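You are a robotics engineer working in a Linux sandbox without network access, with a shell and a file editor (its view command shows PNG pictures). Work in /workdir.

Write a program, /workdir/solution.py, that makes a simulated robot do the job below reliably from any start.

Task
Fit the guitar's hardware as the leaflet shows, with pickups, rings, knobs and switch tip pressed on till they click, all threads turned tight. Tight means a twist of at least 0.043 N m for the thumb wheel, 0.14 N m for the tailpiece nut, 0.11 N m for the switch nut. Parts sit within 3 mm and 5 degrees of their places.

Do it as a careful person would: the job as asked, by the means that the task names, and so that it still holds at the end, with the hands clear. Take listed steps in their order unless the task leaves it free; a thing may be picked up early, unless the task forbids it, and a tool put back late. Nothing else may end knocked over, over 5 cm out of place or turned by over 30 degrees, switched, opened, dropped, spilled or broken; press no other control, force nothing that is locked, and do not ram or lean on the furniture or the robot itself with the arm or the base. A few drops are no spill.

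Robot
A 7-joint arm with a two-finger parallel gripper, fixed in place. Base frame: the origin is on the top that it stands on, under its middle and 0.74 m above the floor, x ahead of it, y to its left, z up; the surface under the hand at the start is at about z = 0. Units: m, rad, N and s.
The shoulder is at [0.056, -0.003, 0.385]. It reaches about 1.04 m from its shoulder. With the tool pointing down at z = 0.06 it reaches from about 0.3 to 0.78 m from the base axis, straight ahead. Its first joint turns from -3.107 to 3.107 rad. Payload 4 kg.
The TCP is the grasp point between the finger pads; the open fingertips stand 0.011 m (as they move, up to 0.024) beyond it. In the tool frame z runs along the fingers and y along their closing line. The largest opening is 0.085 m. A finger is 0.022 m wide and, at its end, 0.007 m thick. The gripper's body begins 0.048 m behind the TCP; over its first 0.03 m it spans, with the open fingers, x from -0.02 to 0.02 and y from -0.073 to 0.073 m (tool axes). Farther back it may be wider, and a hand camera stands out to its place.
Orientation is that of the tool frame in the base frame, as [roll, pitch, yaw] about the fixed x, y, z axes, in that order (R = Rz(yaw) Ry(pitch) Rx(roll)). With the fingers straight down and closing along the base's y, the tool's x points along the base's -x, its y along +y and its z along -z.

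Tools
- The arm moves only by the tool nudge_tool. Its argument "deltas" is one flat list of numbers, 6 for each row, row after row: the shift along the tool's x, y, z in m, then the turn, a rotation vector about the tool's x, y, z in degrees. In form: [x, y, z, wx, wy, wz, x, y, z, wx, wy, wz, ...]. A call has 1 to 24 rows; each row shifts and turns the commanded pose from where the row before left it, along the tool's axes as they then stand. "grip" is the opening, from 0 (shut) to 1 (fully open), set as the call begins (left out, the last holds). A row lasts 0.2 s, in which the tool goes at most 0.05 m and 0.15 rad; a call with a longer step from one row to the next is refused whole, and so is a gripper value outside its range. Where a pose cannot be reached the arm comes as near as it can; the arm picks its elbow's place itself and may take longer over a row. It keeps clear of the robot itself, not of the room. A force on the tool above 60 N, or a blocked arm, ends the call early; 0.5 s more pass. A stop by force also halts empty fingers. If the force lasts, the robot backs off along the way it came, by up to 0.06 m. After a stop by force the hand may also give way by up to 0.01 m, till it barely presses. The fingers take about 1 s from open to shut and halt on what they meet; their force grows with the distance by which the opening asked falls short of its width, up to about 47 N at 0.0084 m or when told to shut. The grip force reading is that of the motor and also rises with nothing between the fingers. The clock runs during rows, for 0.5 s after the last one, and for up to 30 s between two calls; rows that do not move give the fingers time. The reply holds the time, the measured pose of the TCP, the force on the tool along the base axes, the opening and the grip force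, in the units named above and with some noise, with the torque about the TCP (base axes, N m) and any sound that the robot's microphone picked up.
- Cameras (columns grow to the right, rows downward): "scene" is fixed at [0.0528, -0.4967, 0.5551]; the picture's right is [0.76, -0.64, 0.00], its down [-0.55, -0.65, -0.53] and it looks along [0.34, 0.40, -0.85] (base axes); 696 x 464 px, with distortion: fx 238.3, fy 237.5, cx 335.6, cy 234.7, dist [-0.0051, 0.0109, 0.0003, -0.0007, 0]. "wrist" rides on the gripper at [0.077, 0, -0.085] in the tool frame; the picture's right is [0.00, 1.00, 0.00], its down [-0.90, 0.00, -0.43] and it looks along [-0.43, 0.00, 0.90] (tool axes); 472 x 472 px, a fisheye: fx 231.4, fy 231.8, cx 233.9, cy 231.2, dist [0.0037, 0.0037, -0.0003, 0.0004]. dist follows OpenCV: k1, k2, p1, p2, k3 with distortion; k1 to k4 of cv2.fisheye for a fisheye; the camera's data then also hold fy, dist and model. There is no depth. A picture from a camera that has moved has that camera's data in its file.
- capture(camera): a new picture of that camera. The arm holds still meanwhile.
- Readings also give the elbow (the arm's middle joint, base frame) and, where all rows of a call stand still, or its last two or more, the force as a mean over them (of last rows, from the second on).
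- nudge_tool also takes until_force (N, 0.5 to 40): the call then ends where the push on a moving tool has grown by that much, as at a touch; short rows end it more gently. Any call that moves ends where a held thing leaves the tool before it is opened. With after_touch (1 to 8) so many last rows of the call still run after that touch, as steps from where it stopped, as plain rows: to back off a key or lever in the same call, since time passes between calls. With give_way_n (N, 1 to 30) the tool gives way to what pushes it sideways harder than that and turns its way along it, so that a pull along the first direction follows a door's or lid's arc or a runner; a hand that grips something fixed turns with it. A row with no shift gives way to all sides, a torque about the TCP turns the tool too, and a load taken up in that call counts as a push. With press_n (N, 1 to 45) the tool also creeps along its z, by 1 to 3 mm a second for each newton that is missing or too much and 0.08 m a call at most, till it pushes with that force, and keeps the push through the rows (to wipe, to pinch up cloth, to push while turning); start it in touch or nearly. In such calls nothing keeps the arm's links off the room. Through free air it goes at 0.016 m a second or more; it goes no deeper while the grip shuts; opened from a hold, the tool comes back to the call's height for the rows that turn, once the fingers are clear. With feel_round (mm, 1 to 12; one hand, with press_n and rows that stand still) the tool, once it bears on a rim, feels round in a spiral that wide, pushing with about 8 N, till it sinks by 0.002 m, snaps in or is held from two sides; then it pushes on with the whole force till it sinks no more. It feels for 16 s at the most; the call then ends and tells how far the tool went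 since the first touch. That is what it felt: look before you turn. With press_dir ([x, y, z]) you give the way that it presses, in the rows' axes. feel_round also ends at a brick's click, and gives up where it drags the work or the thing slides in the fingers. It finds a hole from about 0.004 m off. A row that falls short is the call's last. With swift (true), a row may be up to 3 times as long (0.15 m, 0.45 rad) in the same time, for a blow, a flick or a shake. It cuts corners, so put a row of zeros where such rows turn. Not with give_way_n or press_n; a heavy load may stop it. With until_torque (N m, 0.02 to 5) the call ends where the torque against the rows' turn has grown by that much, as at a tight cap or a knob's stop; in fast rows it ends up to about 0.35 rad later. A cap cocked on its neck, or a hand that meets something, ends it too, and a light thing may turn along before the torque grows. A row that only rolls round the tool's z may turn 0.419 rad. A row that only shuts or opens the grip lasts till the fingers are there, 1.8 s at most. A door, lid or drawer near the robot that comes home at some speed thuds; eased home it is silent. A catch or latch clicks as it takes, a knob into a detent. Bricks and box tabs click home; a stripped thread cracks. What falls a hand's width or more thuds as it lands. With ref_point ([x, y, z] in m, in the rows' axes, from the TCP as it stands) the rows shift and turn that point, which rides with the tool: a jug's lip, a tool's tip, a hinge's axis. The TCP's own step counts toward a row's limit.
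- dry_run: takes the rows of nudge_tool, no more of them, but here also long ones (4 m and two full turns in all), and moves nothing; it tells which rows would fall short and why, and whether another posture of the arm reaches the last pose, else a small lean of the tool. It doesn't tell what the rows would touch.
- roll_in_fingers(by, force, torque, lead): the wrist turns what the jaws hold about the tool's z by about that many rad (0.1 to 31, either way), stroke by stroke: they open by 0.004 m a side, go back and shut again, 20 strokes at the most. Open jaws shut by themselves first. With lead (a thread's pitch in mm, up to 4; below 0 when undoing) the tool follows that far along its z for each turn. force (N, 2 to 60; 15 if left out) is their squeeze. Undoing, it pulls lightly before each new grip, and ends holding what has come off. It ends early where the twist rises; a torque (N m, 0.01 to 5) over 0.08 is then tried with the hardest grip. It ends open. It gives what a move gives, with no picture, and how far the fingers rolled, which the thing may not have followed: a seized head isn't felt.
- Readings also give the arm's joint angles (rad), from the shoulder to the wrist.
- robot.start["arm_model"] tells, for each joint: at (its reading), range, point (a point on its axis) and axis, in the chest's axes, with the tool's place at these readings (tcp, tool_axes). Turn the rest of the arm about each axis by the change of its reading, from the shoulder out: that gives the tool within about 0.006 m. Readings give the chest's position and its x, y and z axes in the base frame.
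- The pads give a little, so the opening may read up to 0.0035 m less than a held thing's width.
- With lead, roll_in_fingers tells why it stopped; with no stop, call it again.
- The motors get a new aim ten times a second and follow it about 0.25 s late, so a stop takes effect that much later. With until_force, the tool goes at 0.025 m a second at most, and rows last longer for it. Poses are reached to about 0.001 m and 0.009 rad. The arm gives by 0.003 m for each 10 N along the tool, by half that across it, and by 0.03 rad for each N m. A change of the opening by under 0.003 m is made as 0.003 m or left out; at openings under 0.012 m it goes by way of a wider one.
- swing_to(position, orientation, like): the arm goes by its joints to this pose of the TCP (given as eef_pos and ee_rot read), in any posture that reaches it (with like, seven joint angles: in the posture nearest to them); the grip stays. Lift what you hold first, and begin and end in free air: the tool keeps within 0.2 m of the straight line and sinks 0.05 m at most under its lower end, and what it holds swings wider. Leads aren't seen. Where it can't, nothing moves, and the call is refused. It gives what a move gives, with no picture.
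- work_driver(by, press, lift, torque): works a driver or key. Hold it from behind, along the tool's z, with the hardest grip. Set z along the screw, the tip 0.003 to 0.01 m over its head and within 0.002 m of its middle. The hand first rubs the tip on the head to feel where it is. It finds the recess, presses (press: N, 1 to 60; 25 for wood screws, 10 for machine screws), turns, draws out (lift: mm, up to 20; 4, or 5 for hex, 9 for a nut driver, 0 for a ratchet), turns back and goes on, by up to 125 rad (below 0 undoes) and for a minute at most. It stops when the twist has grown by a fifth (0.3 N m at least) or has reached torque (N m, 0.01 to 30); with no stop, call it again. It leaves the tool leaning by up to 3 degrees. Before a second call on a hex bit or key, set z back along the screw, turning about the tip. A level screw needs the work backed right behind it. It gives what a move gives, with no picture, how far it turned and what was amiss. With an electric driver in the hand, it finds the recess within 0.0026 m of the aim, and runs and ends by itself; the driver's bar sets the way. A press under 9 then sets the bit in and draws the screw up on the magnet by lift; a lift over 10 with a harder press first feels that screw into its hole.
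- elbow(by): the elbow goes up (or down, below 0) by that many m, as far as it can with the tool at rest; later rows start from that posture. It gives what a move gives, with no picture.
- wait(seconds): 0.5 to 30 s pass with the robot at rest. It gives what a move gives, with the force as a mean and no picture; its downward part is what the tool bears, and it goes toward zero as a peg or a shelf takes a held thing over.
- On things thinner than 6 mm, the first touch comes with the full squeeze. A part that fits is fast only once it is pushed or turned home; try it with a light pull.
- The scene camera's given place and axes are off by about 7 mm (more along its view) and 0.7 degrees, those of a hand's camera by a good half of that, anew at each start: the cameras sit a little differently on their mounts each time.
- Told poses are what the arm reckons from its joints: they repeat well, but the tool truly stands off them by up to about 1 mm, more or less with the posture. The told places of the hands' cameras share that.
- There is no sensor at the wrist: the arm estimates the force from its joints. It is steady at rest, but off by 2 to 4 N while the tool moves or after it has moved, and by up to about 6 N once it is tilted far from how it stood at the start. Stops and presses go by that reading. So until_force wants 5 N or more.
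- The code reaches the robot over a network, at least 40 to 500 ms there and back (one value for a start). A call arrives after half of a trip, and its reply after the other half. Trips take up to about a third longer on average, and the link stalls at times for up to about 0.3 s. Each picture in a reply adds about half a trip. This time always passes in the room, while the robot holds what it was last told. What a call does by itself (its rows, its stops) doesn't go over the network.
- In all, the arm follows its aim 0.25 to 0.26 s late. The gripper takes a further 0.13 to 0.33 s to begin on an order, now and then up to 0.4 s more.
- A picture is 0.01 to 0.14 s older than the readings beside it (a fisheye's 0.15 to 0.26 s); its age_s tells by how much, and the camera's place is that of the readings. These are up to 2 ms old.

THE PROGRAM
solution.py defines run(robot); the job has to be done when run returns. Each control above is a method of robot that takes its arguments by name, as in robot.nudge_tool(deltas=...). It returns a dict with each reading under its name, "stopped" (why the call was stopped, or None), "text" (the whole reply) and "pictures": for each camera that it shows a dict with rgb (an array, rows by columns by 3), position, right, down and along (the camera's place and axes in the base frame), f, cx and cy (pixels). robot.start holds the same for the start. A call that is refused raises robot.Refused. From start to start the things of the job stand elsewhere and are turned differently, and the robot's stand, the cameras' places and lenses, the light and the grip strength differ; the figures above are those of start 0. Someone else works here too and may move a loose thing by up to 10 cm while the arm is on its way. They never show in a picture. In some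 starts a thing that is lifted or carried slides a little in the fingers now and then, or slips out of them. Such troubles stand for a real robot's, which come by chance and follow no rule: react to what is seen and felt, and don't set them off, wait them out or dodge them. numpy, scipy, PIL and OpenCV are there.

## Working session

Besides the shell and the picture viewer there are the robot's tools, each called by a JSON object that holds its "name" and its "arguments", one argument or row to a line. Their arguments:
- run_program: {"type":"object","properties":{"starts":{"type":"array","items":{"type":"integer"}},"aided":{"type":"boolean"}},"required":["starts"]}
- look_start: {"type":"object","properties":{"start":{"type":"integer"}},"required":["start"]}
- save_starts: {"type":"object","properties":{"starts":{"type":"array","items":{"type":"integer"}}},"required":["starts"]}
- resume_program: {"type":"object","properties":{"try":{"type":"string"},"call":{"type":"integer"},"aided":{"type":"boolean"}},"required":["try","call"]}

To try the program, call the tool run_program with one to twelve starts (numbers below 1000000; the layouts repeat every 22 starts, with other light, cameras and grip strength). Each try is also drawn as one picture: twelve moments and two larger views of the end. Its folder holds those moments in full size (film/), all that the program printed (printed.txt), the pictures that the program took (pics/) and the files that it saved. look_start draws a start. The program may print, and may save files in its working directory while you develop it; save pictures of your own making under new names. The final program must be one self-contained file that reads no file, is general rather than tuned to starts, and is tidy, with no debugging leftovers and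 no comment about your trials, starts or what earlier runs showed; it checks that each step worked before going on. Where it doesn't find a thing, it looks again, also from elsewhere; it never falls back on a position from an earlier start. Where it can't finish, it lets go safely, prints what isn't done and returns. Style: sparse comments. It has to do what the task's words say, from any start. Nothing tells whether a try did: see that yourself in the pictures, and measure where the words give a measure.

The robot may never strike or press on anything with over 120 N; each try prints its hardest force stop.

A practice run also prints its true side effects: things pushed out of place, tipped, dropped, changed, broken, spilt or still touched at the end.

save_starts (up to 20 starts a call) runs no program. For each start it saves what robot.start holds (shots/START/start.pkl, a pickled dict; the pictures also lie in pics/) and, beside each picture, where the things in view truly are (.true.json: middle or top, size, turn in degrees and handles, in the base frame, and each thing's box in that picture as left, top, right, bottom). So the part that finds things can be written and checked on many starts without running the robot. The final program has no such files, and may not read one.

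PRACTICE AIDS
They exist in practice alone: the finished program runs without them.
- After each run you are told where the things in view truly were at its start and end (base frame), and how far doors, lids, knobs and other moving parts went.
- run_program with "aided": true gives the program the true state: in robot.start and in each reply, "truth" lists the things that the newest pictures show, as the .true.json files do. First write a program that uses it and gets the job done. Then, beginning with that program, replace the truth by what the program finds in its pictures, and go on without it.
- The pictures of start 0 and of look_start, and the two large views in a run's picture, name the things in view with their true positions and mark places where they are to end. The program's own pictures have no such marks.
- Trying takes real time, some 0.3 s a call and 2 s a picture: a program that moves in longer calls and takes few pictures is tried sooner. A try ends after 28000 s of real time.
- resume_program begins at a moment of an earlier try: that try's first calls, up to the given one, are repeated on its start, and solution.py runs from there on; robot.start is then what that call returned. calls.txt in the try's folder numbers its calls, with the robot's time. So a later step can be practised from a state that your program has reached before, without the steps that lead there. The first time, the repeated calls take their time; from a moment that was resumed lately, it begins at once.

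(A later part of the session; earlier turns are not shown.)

View /workdir/tmp/a.png

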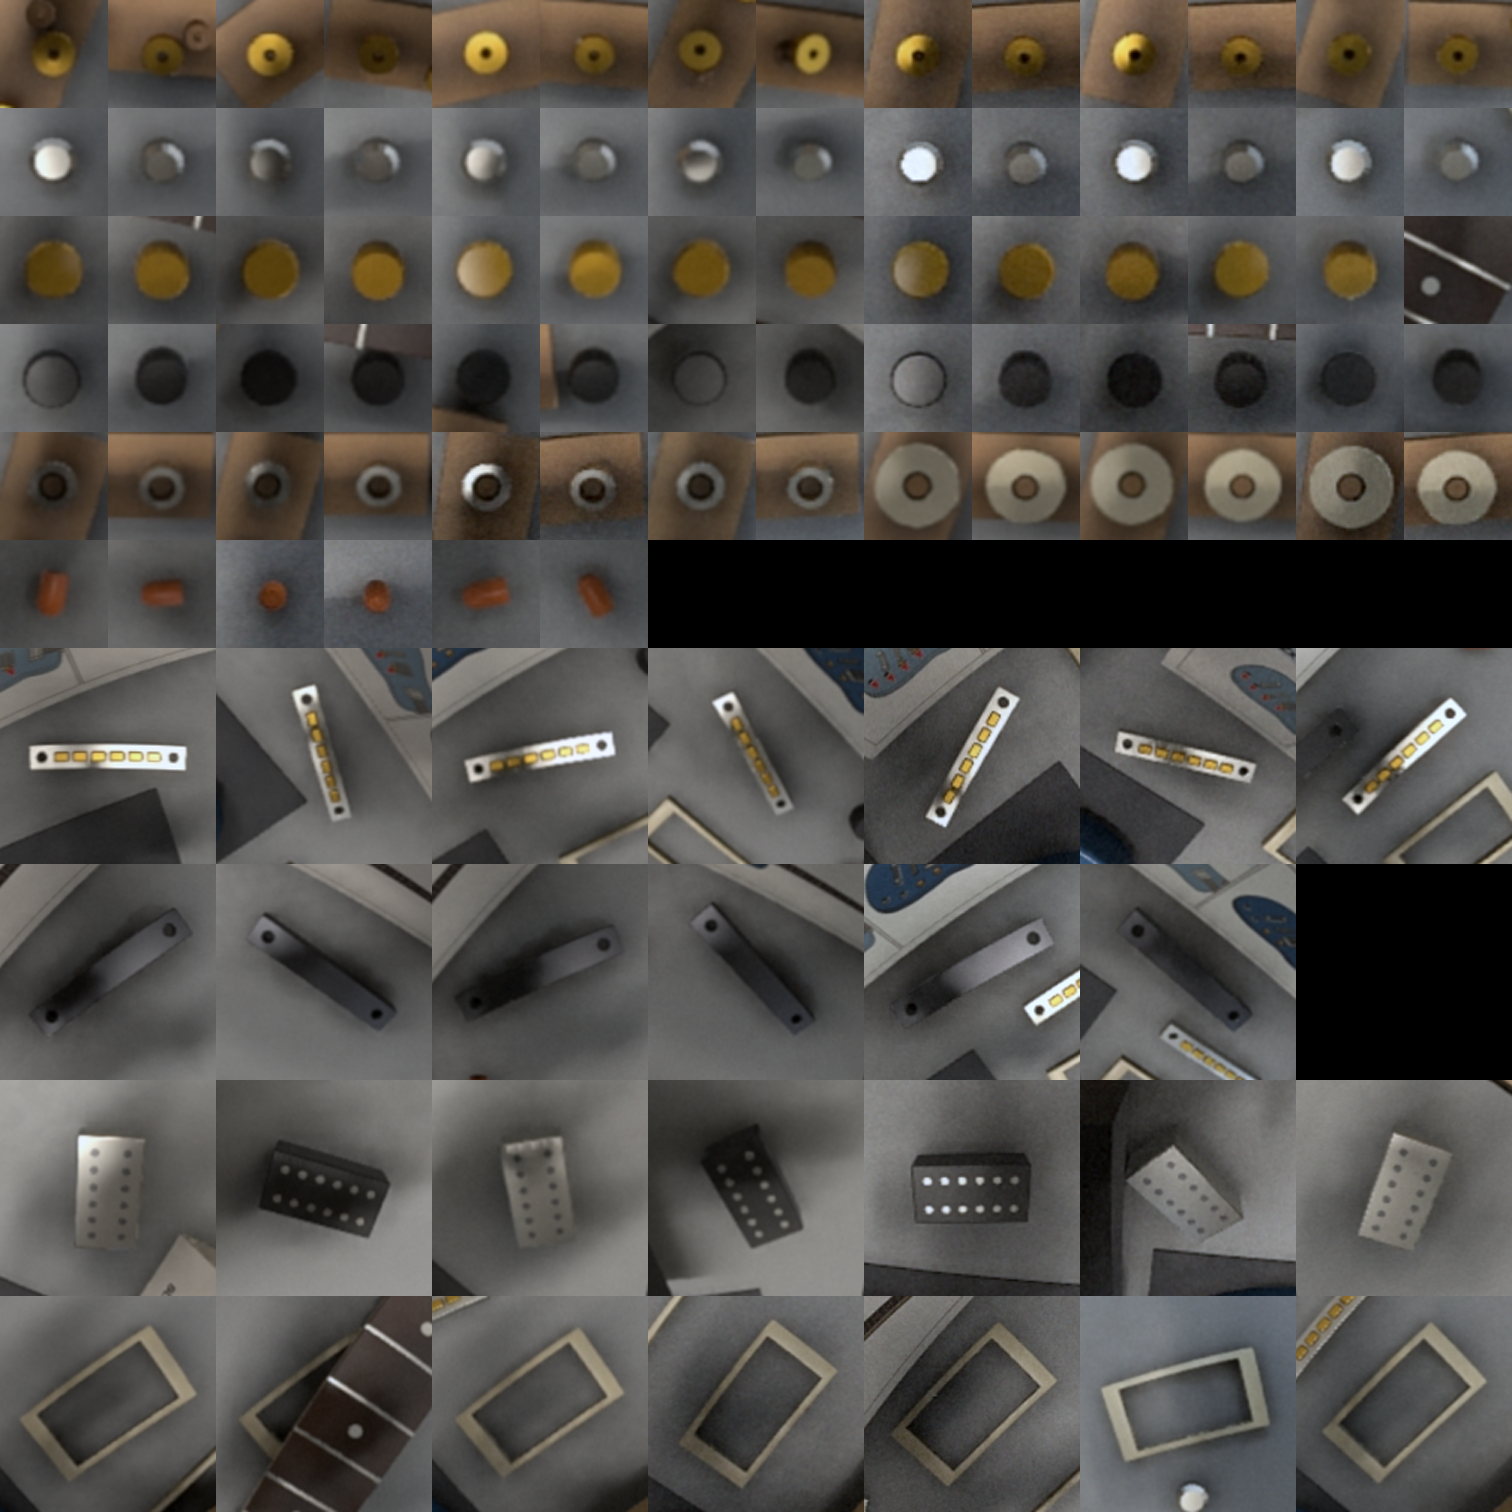

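```bash
cd /workdir; ls; wc -l src/*.py dev/*.py
```

```text
dev
pics
runs
shots
solution.py
src
start0
tmp
   69 src/a_base.py
  139 src/b_arm.py
   68 src/c_view.py
  134 src/d_guitar.py
   58 dev/ba.py
  102 dev/base.py
    5 dev/build.py
   43 dev/cam.py
   27 dev/ds.py
   25 dev/exp.py
   38 dev/posts.py
  416 dev/sol.py
   58 dev/t_collect.py
   35 dev/t_lab.py
   18 dev/t_x.py
 1235 total
```

```bash
cd /workdir; cat src/a_base.py src/b_arm.py src/c_view.py
```

```text
"""Fits the hardware of an electric guitar. Lengths are in mm, angles in rad."""
import math

import cv2
import numpy as np
from scipy import ndimage
from scipy.interpolate import CubicSpline
from scipy.optimize import least_squares
from scipy.spatial.transform import Rotation

PI = math.pi
UP = np.array([0.0, 0.0, 1.0])
FLIP = np.diag([-1.0, 1.0, -1.0])


class Trouble(Exception):
    """A step did not go as planned."""


def vec(*values):
    return np.array(values, float)


def wrap(angle, period=2 * PI):
    return (angle + period / 2) % period - period / 2


def rotation(vector):
    return cv2.Rodrigues(np.array(vector, float))[0]


def rotvec(matrix):
    return Rotation.from_matrix(matrix).as_rotvec()


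def spin(yaw):
    c, s = math.cos(yaw), math.sin(yaw)
    return np.array([[c, -s, 0], [s, c, 0], [0, 0, 1.0]])


def heading(yaw):
    return vec(math.cos(yaw), math.sin(yaw), 0)


def bearing(direction):
    return math.atan2(direction[1], direction[0])


def at_height(point, z):
    return vec(point[0], point[1], z)


def apart(a, b):
    return math.hypot(a[0] - b[0], a[1] - b[1])


def pointing(yaw, lean=0.0, side=0.0):
    """Tool axes. Yaw runs from the camera to the fingers; a lean lowers the camera."""
    return spin(yaw) @ rotation([0, -lean, 0]) @ rotation([side, 0, 0]) @ FLIP


def attitude(axes):
    yaw, pitch, side = Rotation.from_matrix(axes @ FLIP).as_euler("ZYX")
    return yaw, -pitch, side


def overhang(opening):
    """How far the fingertips stand beyond the TCP."""
    return np.interp(opening, [0, 12, 25, 40, 60, 85], [23.8, 24.4, 23.9, 22.4, 18.7, 10.9])
class Chain:
    """The arm's kinematics."""

    def __init__(self, start):
        model, chest = start["arm_model"], np.array(start["chest axes"]).T
        origin = np.array(start["chest position"])
        self.at, self.limits = np.array(model["at"]), np.array(model["range"])
        self.points = (np.array(model["point"]) @ chest.T + origin) * 1000
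        self.axes = np.array(model["axis"]) @ chest.T
        self.axes /= np.linalg.norm(self.axes, axis=1, keepdims=True)
        self.tcp = (chest @ np.array(model["tcp"]) + origin) * 1000
        self.tool = rotation(rotvec(chest @ np.array(model["tool_axes"]).T))
        self.shoulder = at_height(self.points[0], self.points[1][2])
        self.hand = np.linalg.norm(self.tcp - self.points[5])

    def forward(self, joints):
        turn, shift, points, axes = np.eye(3), np.zeros(3), [], []
        for point, axis, angle in zip(self.points, self.axes, joints - self.at):
            points.append(turn @ point + shift)
            axes.append(turn @ axis)
            step = rotation(axes[-1] * angle)
            turn, shift = step @ turn, step @ (shift - points[-1]) + points[-1]
        return turn @ self.tcp + shift, turn @ self.tool, np.array(points), np.array(axes)

    def polar(self, tcp, axes):
        """The wrist's radius and bearing about the first joint, and the hand's angles."""
        wrist = tcp - self.hand * axes[:, 2] - self.shoulder
        yaw, lean, side = attitude(axes)
        return vec(math.hypot(*wrist[:2]), bearing(wrist), tcp[2],
                   wrap(yaw - bearing(wrist) - PI), lean, side)

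    def from_polar(self, radius, azimuth, z, roll, lean, side):
        axes = pointing(roll + azimuth + PI, lean, side)
        return at_height(self.shoulder + radius * heading(azimuth) + self.hand * axes[:, 2], z), axes

    def span(self, tcp, axes):
        return np.linalg.norm(tcp - self.hand * axes[:, 2] - self.shoulder)

    def posture(self, tcp, axes):
        """Joint angles with the elbow up, or None if the pose is not well within reach."""
        if not 250 < self.span(tcp, axes) < 710:
            return None
        _, azimuth, _, roll, _, _ = self.polar(tcp, axes)
        joints = vec(azimuth, 0.3, 0, 1.9, 0, 0.95, roll)
        for _ in range(30):
            place, turn, points, hinges = self.forward(joints)
            error = np.r_[tcp - place, 300 * rotvec(axes @ turn.T)]
            if np.linalg.norm(error) < 0.5:
                room = np.minimum(joints - self.limits[:, 0], self.limits[:, 1] - joints)
                fine = (room > [0.3, 0.1, 0, 0.01, 1.5, 0.1, 0.15]).all() and joints[5] > 0.2
                return joints if fine and abs(roll) < 2.9 else None
            jacobian = np.r_[np.cross(hinges, place - points).T, 300 * hinges.T]
            jacobian[:, 2] = 0
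            step = jacobian.T @ np.linalg.solve(jacobian @ jacobian.T + 10 * np.eye(6), error)
            joints = joints + step * min(1, 0.5 / np.abs(step).max())
        return None


class Arm:
    """Moves the tool to poses in the base frame and keeps its latest readings."""

    STILL = [0.0] * 6

    def __init__(self, robot):
        self.robot, self.chain = robot, Chain(robot.start)
        self.mount, self.gains = np.zeros(6), np.ones(3)
        self.read(robot.start)

    def read(self, reply, keep_aim=False):
        self.text, self.stopped = reply.get("text", ""), reply.get("stopped")
        self.tcp = np.array(reply["eef_pos"]) * 1000
        self.axes = Rotation.from_euler("xyz", reply["ee_rot"]).as_matrix()
        self.opening, self.force = reply["opening"] * 1000, np.array(reply["contact_force"])
        self.joints = np.array(reply["joint angles"])
        if not keep_aim:
            self.aim = self.tcp, self.axes

    def call(self, name, keep_aim=False, **arguments):
        try:
            self.read(getattr(self.robot, name)(**arguments), keep_aim)
        except self.robot.Refused as refusal:
            raise Trouble(f"{name} was refused: {refusal}") from None

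    def send(self, rows, **options):
        self.call("nudge_tool", deltas=[float(value) for row in rows for value in row], **options)

    def is_at(self, tcp, axes, reach=4.0, turn=0.04):
        return np.linalg.norm(self.tcp - tcp) < reach and np.linalg.norm(rotvec(self.axes.T @ axes)) < turn

    def rows(self, goal, goal_axes, step):
        (tcp, axes), rows = self.aim, []
        turn = rotvec(axes.T @ goal_axes)
        count = math.ceil(max(1, np.linalg.norm(goal - tcp) / step, np.linalg.norm(turn) / 0.145))
        for _ in range(min(count, 22)):
            rows.append([*(axes.T @ (goal - self.aim[0]) / count / 1000), *np.degrees(turn / count)])
            tcp, axes = tcp + (goal - self.aim[0]) / count, axes @ rotation(turn / count)
        return rows, (tcp, axes), count <= 22

    def move(self, tcp, axes=None, step=45, rest=0, slack=4.0, **options):
        """A straight move. Returns False if it ended at a touch that was asked for."""
        axes, last = self.aim[1] if axes is None else axes, False
        while not last:
            rows, end, last = self.rows(tcp, axes, step)
            self.send(rows + [self.STILL] * rest, **options)
            if self.stopped and "until_force" in options:
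                return False
            if self.stopped or not self.is_at(*end, slack, slack / 100):
                raise Trouble(f"the hand fell short ({self.stopped})")
            self.aim = end
        return True

    def swing(self, tcp, axes, joints):
        orientation = Rotation.from_matrix(axes).as_euler("xyz")
        self.call("swing_to", position=(tcp / 1000).tolist(), orientation=orientation.tolist(),
                  like=joints.tolist())
        if self.stopped or not self.is_at(tcp, axes):
            raise Trouble(f"the swing fell short ({self.stopped})")
        self.aim = tcp, axes

    def settle(self, tcp, axes):
        """Goes to a pose and takes out what the joints' friction leaves."""
        self.move(tcp, axes, step=20, rest=2)
        for _ in range(5):
            if (apart(self.tcp, tcp) < 0.35 and abs(self.tcp[2] - tcp[2]) < 0.7
                    and np.linalg.norm(rotvec(self.axes.T @ axes)) < 0.008):
                break
            self.aim = self.tcp, self.axes
            self.move(tcp, axes, rest=2)
        self.aim = self.tcp, self.axes

    def grip(self, opening):
        aim = self.aim
        self.send([self.STILL], grip=float(np.clip(opening / 85, 0, 1)))
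        self.aim = aim

    def look(self):
        self.call("wait", keep_aim=True, seconds=0.5)
        picture = self.robot.capture(camera="wrist")["pictures"]["wrist"]
        return View(picture, self.opening, self.mount, self.gains)
class View:
    """A picture of the hand's fisheye camera; mount corrects the camera's told pose."""

    def __init__(self, picture, opening, mount, gains):
        self.rgb, self.opening = np.asarray(picture["rgb"], np.float32) * np.float32(gains), opening
        self.told = (np.array(picture["position"]) * 1000,
                     np.array([picture["right"], picture["down"], picture["along"]], float))
        self.focal = vec(picture["f"], picture.get("fy", picture["f"]))
        self.centre = vec(picture["cx"], picture["cy"])
        self.bend = np.r_[np.array(picture["dist"], float)[3::-1], 1]
        self.remount(mount)

    def remount(self, mount):
        place, axes = self.told
        self.place, self.axes = place + axes.T @ mount[:3], rotation(mount[3:] / 1000) @ axes

    def pixels(self, points):
        local = (points - self.place) @ self.axes.T
        radius = np.hypot(local[..., 0], local[..., 1]) + 1e-9
        angle = np.arctan2(radius, local[..., 2])
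        scale = angle * np.polyval(self.bend, angle ** 2) / radius
        return local[..., :2] * scale[..., None] * self.focal + self.centre

    def rays(self, pixels):
        flat = (pixels - self.centre) / self.focal
        radius = angle = np.linalg.norm(flat, axis=-1, keepdims=True) + 1e-9
        for _ in range(3):
            angle = radius / np.polyval(self.bend, angle ** 2)
        return np.concatenate([flat / radius * np.sin(angle), np.cos(angle)], -1) @ self.axes

    def ground(self, pixels, z):
        rays = self.rays(pixels)
        return self.place + rays * (z - self.place[2]) / rays[..., 2:]

    def shows(self, pixels):
        """Which pixels lie in the lens circle and clear of the fingers."""
        x, y = pixels[..., 0] - self.centre[0], pixels[..., 1] - self.centre[1]
        between = (np.abs(x) < self.opening - 35) & (y < 100)
        return (np.hypot(x, y) < 226) & ((y < (12 if self.opening > 80 else 0)) | between)

    def sample(self, pixels, layer=None):
        layer = self.rgb if layer is None else layer
        return cv2.remap(layer, pixels.astype(np.float32), None, cv2.INTER_LINEAR)

    def plan(self, points):
        """The colours at a grid of points, and which of them are in view."""
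        pixels = self.pixels(points)
        return self.sample(pixels), self.shows(pixels)


def grid(centre, half, step, z=0.0):
    x, y = np.meshgrid(*(np.arange(-half, half + step / 2, step) + c for c in centre[:2]))
    return np.dstack([x, y, np.full_like(x, z)])


def blueness(rgb):
    return (rgb[..., 2] - rgb[..., 0]) / (rgb[..., 2] + rgb[..., 0] + 10)


def white_balance(views):
    """Gains that make the table, the commonest dull colour, a neutral mid grey."""
    colours = np.concatenate([rgb[shown] for rgb, shown in
                              (view.plan(grid(view.place, 350, 7.0)) for view in views)])
    colours = colours[(colours.min(1) > 60) & (colours.max(1) < 230) & (np.abs(blueness(colours)) < 0.15)]
    grey = np.median(colours, 0)
    for _ in range(3):
        grey = np.median(colours[np.abs(blueness(colours) - blueness(grey)) < 0.04], 0)
    return np.float32(125 / grey)
```

```bash
cd /workdir; cat src/d_guitar.py; cat dev/ds.py dev/t_collect.py dev/t_lab.py dev/build.py dev/pr.sh
```

```text
# The guitar's own frame: origin in the neck cavity, x across the body, y toward the tail.
TOP = 43.2
OUTLINE = vec((-36, -69), (-74, -71), (-104, -54), (-112, -13), (-106, 26), (-111, 62), (-128, 99),
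              (-140, 136), (-149, 174), (-148, 211), (-139, 248), (-112, 279), (-79, 296), (-42, 303),
              (1, 303), (38, 299), (74, 290), (109, 268), (133, 240), (145, 201), (143, 166), (132, 127),
              (116, 93), (107, 56), (108, 14), (119, -21), (125, -57), (107, -94), (71, -99), (34, -83))
EDGE_RADIUS = 4.0
CAVITY, CAVITIES = (71.5, 39.5), (0.0, 96.0)


def rectangle(length, width):
    return vec((-1, -1), (1, -1), (1, 1), (-1, 1)) * [length / 2, width / 2]


def spot_guitar(views):
    """The rough pose (x, y, yaw) of the blue body, or None."""
    step, points = 5.0, grid((250, 0), 900, 5.0, TOP)
    votes = np.full(points.shape[:2], -2, np.float32)
    for view in views:
        rgb, shown = view.plan(points)
        votes = np.maximum(votes, np.where(shown, np.clip((blueness(rgb) - 0.11) / 0.08, -1, 1), -2))
    votes[votes < -1] = 0
    best = 0.0, None
    for yaw in np.radians(np.arange(0, 360, 3)):
        def cells(shape):
            return np.round((shape @ spin(yaw)[:2, :2].T / step + 70) * 16).astype(np.int32)
        body = cv2.fillPoly(np.zeros((141, 141), np.uint8), [cells(OUTLINE)], 1, shift=4)
        pattern = 2.0 * body - cv2.dilate(body, np.ones((11, 11)))
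        for y in CAVITIES:
            cv2.fillPoly(pattern, [cells(rectangle(*CAVITY) + [0, y])], -4, shift=4)
        match = cv2.filter2D(votes, -1, pattern / np.abs(pattern).sum(), borderType=cv2.BORDER_CONSTANT)
        _, score, _, (column, row) = cv2.minMaxLoc(match)
        best = max(best, (score, (*points[row, column, :2], wrap(yaw))), key=lambda pair: pair[0])
    return vec(*best[1]) if best[0] > 0.55 else None


def placed(pose, points):
    """Points of a frame at pose (x, y, yaw), in the base frame."""
    return points @ spin(pose[2]).T + [pose[0], pose[1], 0]


def cavity_rims(cavities):
    """Points on the cavities' rims, with normals that point into the blue."""
    length, width = CAVITY
    rows = []
    for y in cavities:
        for s in (-1, 1):
            rows += [(t * length, y + s * width / 2, TOP, 0, s, 0) for t in np.linspace(-0.4, 0.4, 11)]
            rows += [(s * length / 2, y + t * width, TOP, s, 0, 0) for t in np.linspace(-0.35, 0.35, 7)]
    return np.hsplit(np.array(rows).reshape(-1, 6), 2)


def blue_edges(view, points, normals, reach):
    """Where the blue begins near each point: indices, pixels and normals in the picture."""
    pixels = view.pixels(points)
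    along = view.pixels(points + np.cross(normals, UP)) - pixels
    across = along[:, ::-1] * [1, -1] / np.linalg.norm(along, axis=1, keepdims=True)
    across *= np.sign(((view.pixels(points + normals) - pixels) * across).sum(1))[:, None]
    offsets = np.arange(-reach - 3, reach + 3.1, 0.5)
    rgb = view.sample(pixels[:, None] + offsets[:, None] * across[:, None])
    blue = rgb[..., 2] - rgb[..., 0]
    level = ndimage.uniform_filter1d(np.maximum(blue, 0), 4, axis=1)
    best = np.argmax(level[:, 9:-3] - 1.5 * level[:, 3:-9], axis=1) + 6
    window = np.take_along_axis(blue, best[:, None] + np.arange(-6, 7), 1)
    low, high = window[:, :2].mean(1), window[:, -2:].mean(1)
    share = (window[:, 1:-1] - low[:, None]) / np.maximum(high - low, 1)[:, None]
    found = pixels + (offsets[best] + 2.75 - share.sum(1) / 2)[:, None] * across
    good = np.flatnonzero((high > 22) & (low < 0.35 * high) & view.shows(found) & (rgb.max((1, 2)) < 250))
    return good, found[good], across[good]


class Guitar:
    """Keeps track of the guitar's pose (x, y, yaw) by the edges of its blue top."""

    def __init__(self, pose):
        self.pose, self.cavities = pose, list(CAVITIES)
        curve = CubicSpline(np.arange(len(OUTLINE)), np.c_[OUTLINE, np.full(len(OUTLINE), TOP)])
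        steps = np.arange(0.5, len(OUTLINE) - 1.5, 0.2)
        self.edge, self.inward = curve(steps), np.cross(curve(steps, 1), UP)
        self.inward /= np.linalg.norm(self.inward, axis=1, keepdims=True)

    def place(self, x, y, z=TOP):
        return placed(self.pose, vec(x, y, z))

    def local(self, points):
        return (points - at_height(self.pose, 0)) @ spin(self.pose[2])

    def skyline(self, view):
        """The rounded edge as this view sees it from over the body: indices and points."""
        sight = self.local(view.place) - self.edge
        angle = np.arctan2((sight * self.inward).sum(1), sight[:, 2])
        seen = np.flatnonzero((angle > 0.1) & (angle < 0.75))
        return seen, (self.edge + self.inward * EDGE_RADIUS * np.tan(angle / 2)[:, None])[seen]

    def fit(self, views, mount=None, reaches=(12, 5, 2)):
        """Refines the pose, and the camera's mount if given. Returns the share of edges that agree."""
        share = 0.0
        for reach in reaches:
            sightings, expected = [], 0
            for view in views:
                points, normals = cavity_rims(self.cavities)
                if mount is None:
                    seen, skyline = self.skyline(view)
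                    points, normals = np.r_[points, skyline], np.r_[normals, self.inward[seen]]
                expected += view.shows(view.pixels(placed(self.pose, points))).sum()
                good, pixels, across = blue_edges(view, placed(self.pose, points),
                                                  normals @ spin(self.pose[2]).T, reach)
                sightings.append((view, points[good], pixels, across))
            if sum(len(sighting[1]) for sighting in sightings) < 30:
                return 0.0

            def misses(state):
                for view in views if mount is not None else ():
                    view.remount(state[3:])
                return np.concatenate([((view.pixels(placed(state, points)) - pixels) * across).sum(1)
                                       for view, points, pixels, across in sightings])

            state = self.pose if mount is None else np.r_[self.pose, mount]
            state = least_squares(misses, state, loss="soft_l1", f_scale=0.3, x_scale="jac").x
            self.pose, share = state[:3], (np.abs(misses(state)) < 0.8).sum() / expected
            if mount is not None:
                mount[:] = state[3:]
        return share

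    def trace_edge(self, views):
        """Moves the stored edge onto the one that is seen."""
        shifts = [[] for _ in self.edge]
        for view in views:
            seen, skyline = self.skyline(view)
            good, pixels, _ = blue_edges(view, placed(self.pose, skyline),
                                         self.inward[seen] @ spin(self.pose[2]).T, 4)
            for index, gap in zip(seen[good], self.local(view.ground(pixels, TOP)) - skyline[good]):
                shifts[index].append(gap @ self.inward[index])
        self.edge += self.inward * vec(*(np.median(shift) if shift else 0 for shift in shifts))[:, None]
import sys,pickle,glob,json; sys.path.insert(0,'/workdir/dev')
from sol import *
from cam import sheet
def save(f,im): cv2.imwrite(f,np.clip(im,0,255).astype(np.uint8)[:,:,::-1])
np.set_printoptions(suppress=True,linewidth=170,precision=2)
def loadset(s):
    d=pickle.load(open(sorted(glob.glob(f'/workdir/runs/*_start{s}/data.pkl'))[-1],'rb'))
    for e in d['data']:
        p=dict(e['pic']); p['rgb']=cv2.imdecode(p['rgb'],1); e['view']=View(p,e['opening'],np.zeros(6),np.ones(3))
    w=white_balance(tagged(d,'find')); d['w']=w
    for e in d['data']: e['view'].rgb*=w
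    return d
def tagged(d,*tags): return [e['view'] for e in d['data'] if e['tag'] in tags]
def gam(im,g=.75): return np.clip(255*(np.clip(im,0,255)/255.)**g,0,255).astype(np.uint8)
def calibrated(s):
    d=loadset(s); g=Guitar(d['g'].copy()); m=np.zeros(6); d['share']=g.fit(tagged(d,'cal'),m,(16,8,4,2))
    for e in d['data']: e['view'].remount(m)
    g.trace_edge(tagged(d,'cal','find')); d['G']=g; d['mount']=m; return d
def ortho(v,z,x0,x1,y0,y1,res,pose=(0,0,0),lines=50,g=.7):
    X,Y=np.meshgrid(np.arange(x0,x1,res),np.arange(y0,y1,res),indexing='ij')
    im,sh=v.plan(placed(pose,np.dstack([X,Y,0*X+z]))); im=gam(im,g)
    if lines:
        for u in range(-1000,1000,lines):
            i=int((u-x0)/res); j=int((u-y0)/res)
            if 0<=i<im.shape[0]: im[i,::4]=(255,255,0); cv2.putText(im,str(u),(2,i-2),0,.4,(255,0,0))
            if 0<=j<im.shape[1]: im[::4,j]=(255,255,0); cv2.putText(im,str(u),(j+2,12),0,.4,(255,0,0))
    return im
import pickle
def run(robot):
    arm = Arm(robot); ch = arm.chain; data = []; fixes = []; truth = {}
    def shot(tag, **kw):
        arm.call("wait", keep_aim=True, seconds=0.5)
        rep = robot.capture(camera="wrist"); pic = dict(rep["pictures"]["wrist"])
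        v = View(pic, arm.opening, arm.mount, np.ones(3))
        pic["rgb"] = cv2.imencode(".png", np.asarray(pic["rgb"], np.uint8))[1]
        data.append(dict(tag=tag, pic=pic, opening=arm.opening, truth=rep.get("truth"), tcp=arm.tcp, axes=arm.axes, **kw))
        for t in rep.get("truth", []):
            truth[(t["name"], round(t["centre"][0] * 100), round(t["centre"][1] * 100))] = t
        return v
    def travel(p, R):
        z = max(p[2], 170); top = at_height(p, z)
        if ch.posture(top, R) is None: top = p
        if arm.aim[0][2] < 165 and ch.posture(at_height(arm.aim[0], 170), arm.aim[1]) is not None: arm.move(at_height(arm.aim[0], 170))
        q = ch.posture(top, R)
        try: arm.swing(top, R, q)
        except Trouble as e:
            fixes.append(str(e)[:150])
            a, b = ch.polar(*arm.aim), ch.polar(top, R)
            for t in (.33, .66, 1):
                pose = ch.from_polar(*(a + (b - a) * t)); arm.swing(*pose, ch.posture(*pose))
        if np.abs(arm.joints - q).max() > .1: fixes.append((arm.joints - q).round(2).tolist())
        if top[2] > p[2]: arm.move(p)
    def inward(p): return bearing(ch.shoulder - p)
    views = []; g = None
    for az in (-.7, 0, .7):
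        p = at_height(ch.shoulder + 250 * heading(az), 380)
        travel(p, pointing(az + PI)); views.append(shot("find"))
    w = white_balance(views)
    for v in views: v.rgb = v.rgb * w
    g = spot_guitar(views)
    print("guitar", g)
    def W(u, v, z): return at_height(g, 0) + spin(g[2]) @ vec(u, v, z)
    def above(c, yaws, tag, leans=(0, .1, .2, .3), off=(77, 0, -85), **kw):
        for lean in leans:
            for yaw in yaws:
                R = pointing(yaw, lean); p = c - R @ vec(*off)
                if ch.posture(p, R) is not None and max((spin(-g[2]) @ (q - at_height(g, 0)))[0] - q[2] * .6 for q in (p + R @ vec(100, 0, -65), p + R @ vec(0, 75, -50), p + R @ vec(0, -75, -50), p + R @ vec(0, 0, 20))) < 195:
                    travel(p, R); return shot(tag, **kw)
        print("no view", tag, c.round())
    for dy, u, v, z in [(PI, 90, 48, 300), (PI, 70, 48, 205), (PI / 2, 40, 30, 205), (PI / 2, 40, 20, 300), (.5, -20, 60, 300), (.5, -10, 60, 205), (-PI / 2, 40, 80, 205), (-PI / 2, 40, 110, 300)]:
        above(W(u, v, z), [g[2] + dy + d for d in (0, .3, -.3, .6, -.6, -1)], "cal")
    for u, v in [(130, 150), (130, 400), (-60, 420), (-250, 400), (-100, 180), (-100, -50), (130, -100), (130, -330), (100, -540), (-110, -480), (-110, -260), (-300, -250), (-300, -480)]:
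        c = W(u, v, 320); above(c, [inward(c) + d for d in (0, .5, -.5, 1, -1, 1.5, -1.5, 2, -2, 2.5, -2.5)], "survey")
    for u, v in [(150, -170), (150, -400), (-150, -400), (-150, -170)]:
        c = W(u, v, 190); y = g[2] + (PI if u > 0 else 0)
        above(c, [y + d for d in (0, .4, -.4, .8, -.8, 1.2, -1.2, 1.6, -1.6)], "under", leans=(.25, 0))
    parts = [t for t in truth.values() if t["name"] in ("guitar bridge", "guitar tailpiece", "switch plate", "guitar pickup", "pickup ring", "thumb wheel", "tailpiece nut", "volume knob", "tone knob", "switch nut", "switch tip")]
    parts.sort(key=lambda t: bearing(np.array(t["centre"]) * 1000 - ch.shoulder))
    print(len(parts))
    for t in parts:
        c = np.array(t["centre"]) * 1000
        above(c, [inward(c) + d for d in (0, .5, -.5, 1, -1)], "close", off=(60, 0, 115), part=t, leans=(0, .1, -.1, .2, -.2, .3, -.3, .4, -.4))
        above(c, [inward(c) + d for d in (1.3, -1.3, 1.8, -1.8, .8, -.8)], "close", off=(5, 0, 115), part=t, leans=(0, .1, -.1, .2, -.2, .3, -.3, .4, -.4))
    pickle.dump(dict(g=g, data=data, truth=list(truth.values())), open("data.pkl", "wb"))
    print(len(data), fixes[:3], len(fixes))
import pickle
np.set_printoptions(suppress=True, linewidth=170, precision=1)
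STD = ('time', 'eef_pos', 'ee_rot', 'contact_force', 'torque', 'opening', 'finger_force', 'joint angles', 'elbow', 'joints allow', 'chest', 'mean force')
class Lab(Arm):
    def __init__(s, robot):
        if 'arm_model' not in robot.start:
            st = dict(robot.start if 'eef_pos' in robot.start else robot.wait(seconds=.5)); st.update(pickle.loads(bytes.fromhex(MODEL)))
            class R:
                start = st; Refused = robot.Refused
                def __getattr__(self, k): return getattr(robot, k)
            Arm.__init__(s, R())
        else: Arm.__init__(s, robot)
        s.truth = []; s.n = 0
    def say(s, tag, ref=0):
        print(tag, 'p', s.tcp - ref, 'att', np.degrees(attitude(s.axes)), 'F', s.force, 'w', round(s.opening, 1), 'j3 %.2f j7 %.2f' % (s.joints[2], s.joints[6]), [l for l in s.text.split('\n') if not l.startswith(STD)])
    def look(s):
        s.call("wait", keep_aim=True, seconds=0.5)
        rep = s.robot.capture(camera="wrist"); s.truth = rep.get('truth', [])
        pickle.dump(dict(rep, tcp=s.tcp, axes=s.axes, opening=s.opening), open('g%02d.pkl' % s.n, 'wb')); s.n += 1
        return View(rep["pictures"]["wrist"], s.opening, s.mount, s.gains)
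    def near(s, name, p, say=True):
        t = min([t for t in s.truth if t['name'] == name], key=lambda t: apart(np.array(t['centre']) * 1000, p))
        if say: print('   truth', name, np.array(t['centre']) * 1000 - p, t['yaw'], t['tilt'])
        return np.array(t['centre']) * 1000
    def go(s, p, R, z=150):
        if s.tcp[2] < z - 5: s.move(at_height(s.aim[0], z))
        top = at_height(p, max(z, p[2])); s.swing(top, R, s.chain.posture(top, R))
        if p[2] < z: s.move(p + 15 * UP); s.settle(p, R)
    def inward(s, p): return bearing(s.chain.shoulder - p)
    def feel(s, n=8, mm=3, rows=3):
        s.send([s.STILL] * rows, press_n=n, feel_round=mm, press_dir=(s.aim[1].T @ -UP).tolist())
def tool(point, R, w, below):
    """TCP so that the tool axis passes through point, fingertips `below` it."""
    return point + R[:, 2] * (below - overhang(w))
MODEL='80049510040000000000007d94288c0961726d5f6d6f64656c947d94288c026174945d942847bfca17c1bda5119d473fde1d53cddd6e0547bfeafe1da7b0b392473ffa8a47ecfe9b7c473fd7fb69984a0e41473ff2e9ec2ce464994740034d4aa10e0221658c0572616e6765945d94285d942847c0086f44912988904740086f4491298890655d942847c00197c6fbd273d647400197c6fbd273d6655d942847c0086f44912988904740086f4491298890655d9428473fa1dfb9389b52004740043eef5ec80c74655d942847c0086f44912988904740086f4491298890655d942847c00056191148fda047400056191148fda0655d942847c0086f44912988904740086f449129889065658c05706f696e74945d94285d9428473faeb851eb851eb847000000000000000047bfc06c226809d495655d9428473fae28240b78034747bf75b573eab367a1470000000000000000655d9428473fc353f7ced9168747bf9f8a0902de00d2473fc80346dc5d6388655d9428473fcedc5d6388659547bfa71758e219652c473fd8240b780346dc655d9428473fd86c226809d495473fb6ae7d566cf41f473fd33b645a1cac08655d9428473fdd16872b020c4a473fc3b98c7e28240b473fd0aa64c2f837b5655d9428473fdd16872b020c4a473fc3bcd35a858794473fb7ced916872b0265658c0461786973945d94285d9428470000000000000000470000000000000000473ff0000000000000655d9428473fc9e83e425aee63473fef566cf41f212d470000000000000000655d942847bfdc68db8bac710d473fb780346dc5d63947bfec86594af4f0d8655d942847bfe08e8a71de69ad473fe92617c1bda512473fd5ab9f559b3d08655d942847bfe612d77318fc5047bfe3c01a36e2eb1c473fd837b4a2339c0f655d942847bfe5573eab367a10473fe7d8adab9f559b47bf1a36e2eb1c432d655d942847bf43a92a3055326147bf33a92a30553261473ff000000000000065658c06736c69646573945d942889898989898989658c03746370945d9428473fdd182a9930be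0e473fc3c01a36e2eb1c47bfa923a29c779a6b658c09746f6f6c5f61786573945d94285d942847bff000000000000047bf5205bc01a36e2f47bf43a92a30553261655d942847bf5205bc01a36e2f473ff0000000000000473f33a92a30553261655d9428473f43a92a30553261473f33a92a3055326147bff00000000000006565758c0a63686573742061786573945d94285d9428473ff0000000000000473f3a36e2eb1c432d470000000000000000655d942847bf3a36e2eb1c432d473ff0000000000000470000000000000000655d9428470000000000000000470000000000000000473ff000000000000065658c0e636865737420706f736974696f6e945d9428470000000000000000478000000000000000473fd8a0902de00d1b65752e'
import sys,glob
src='\n\n'.join(open(f).read().rstrip('\n')+'\n' for f in sorted(glob.glob('/workdir/src/*.py')))
for t in sys.argv[1:]: src+='\n\n'+open('/workdir/dev/'+t).read()
open('/workdir/solution.py','w').write(src)
open('/workdir/dev/sol.py','w').write('\n\n'.join(open(f).read().rstrip('\n')+'\n' for f in sorted(glob.glob('/workdir/src/*.py'))))
d=$(ls -d /workdir/runs/* | tail -1); cut -c1-${1:-260} $d/printed.txt | sed -e "s/'mean force: [^']*',\? \?//; s/; the commanded pose[^']*//" 
```

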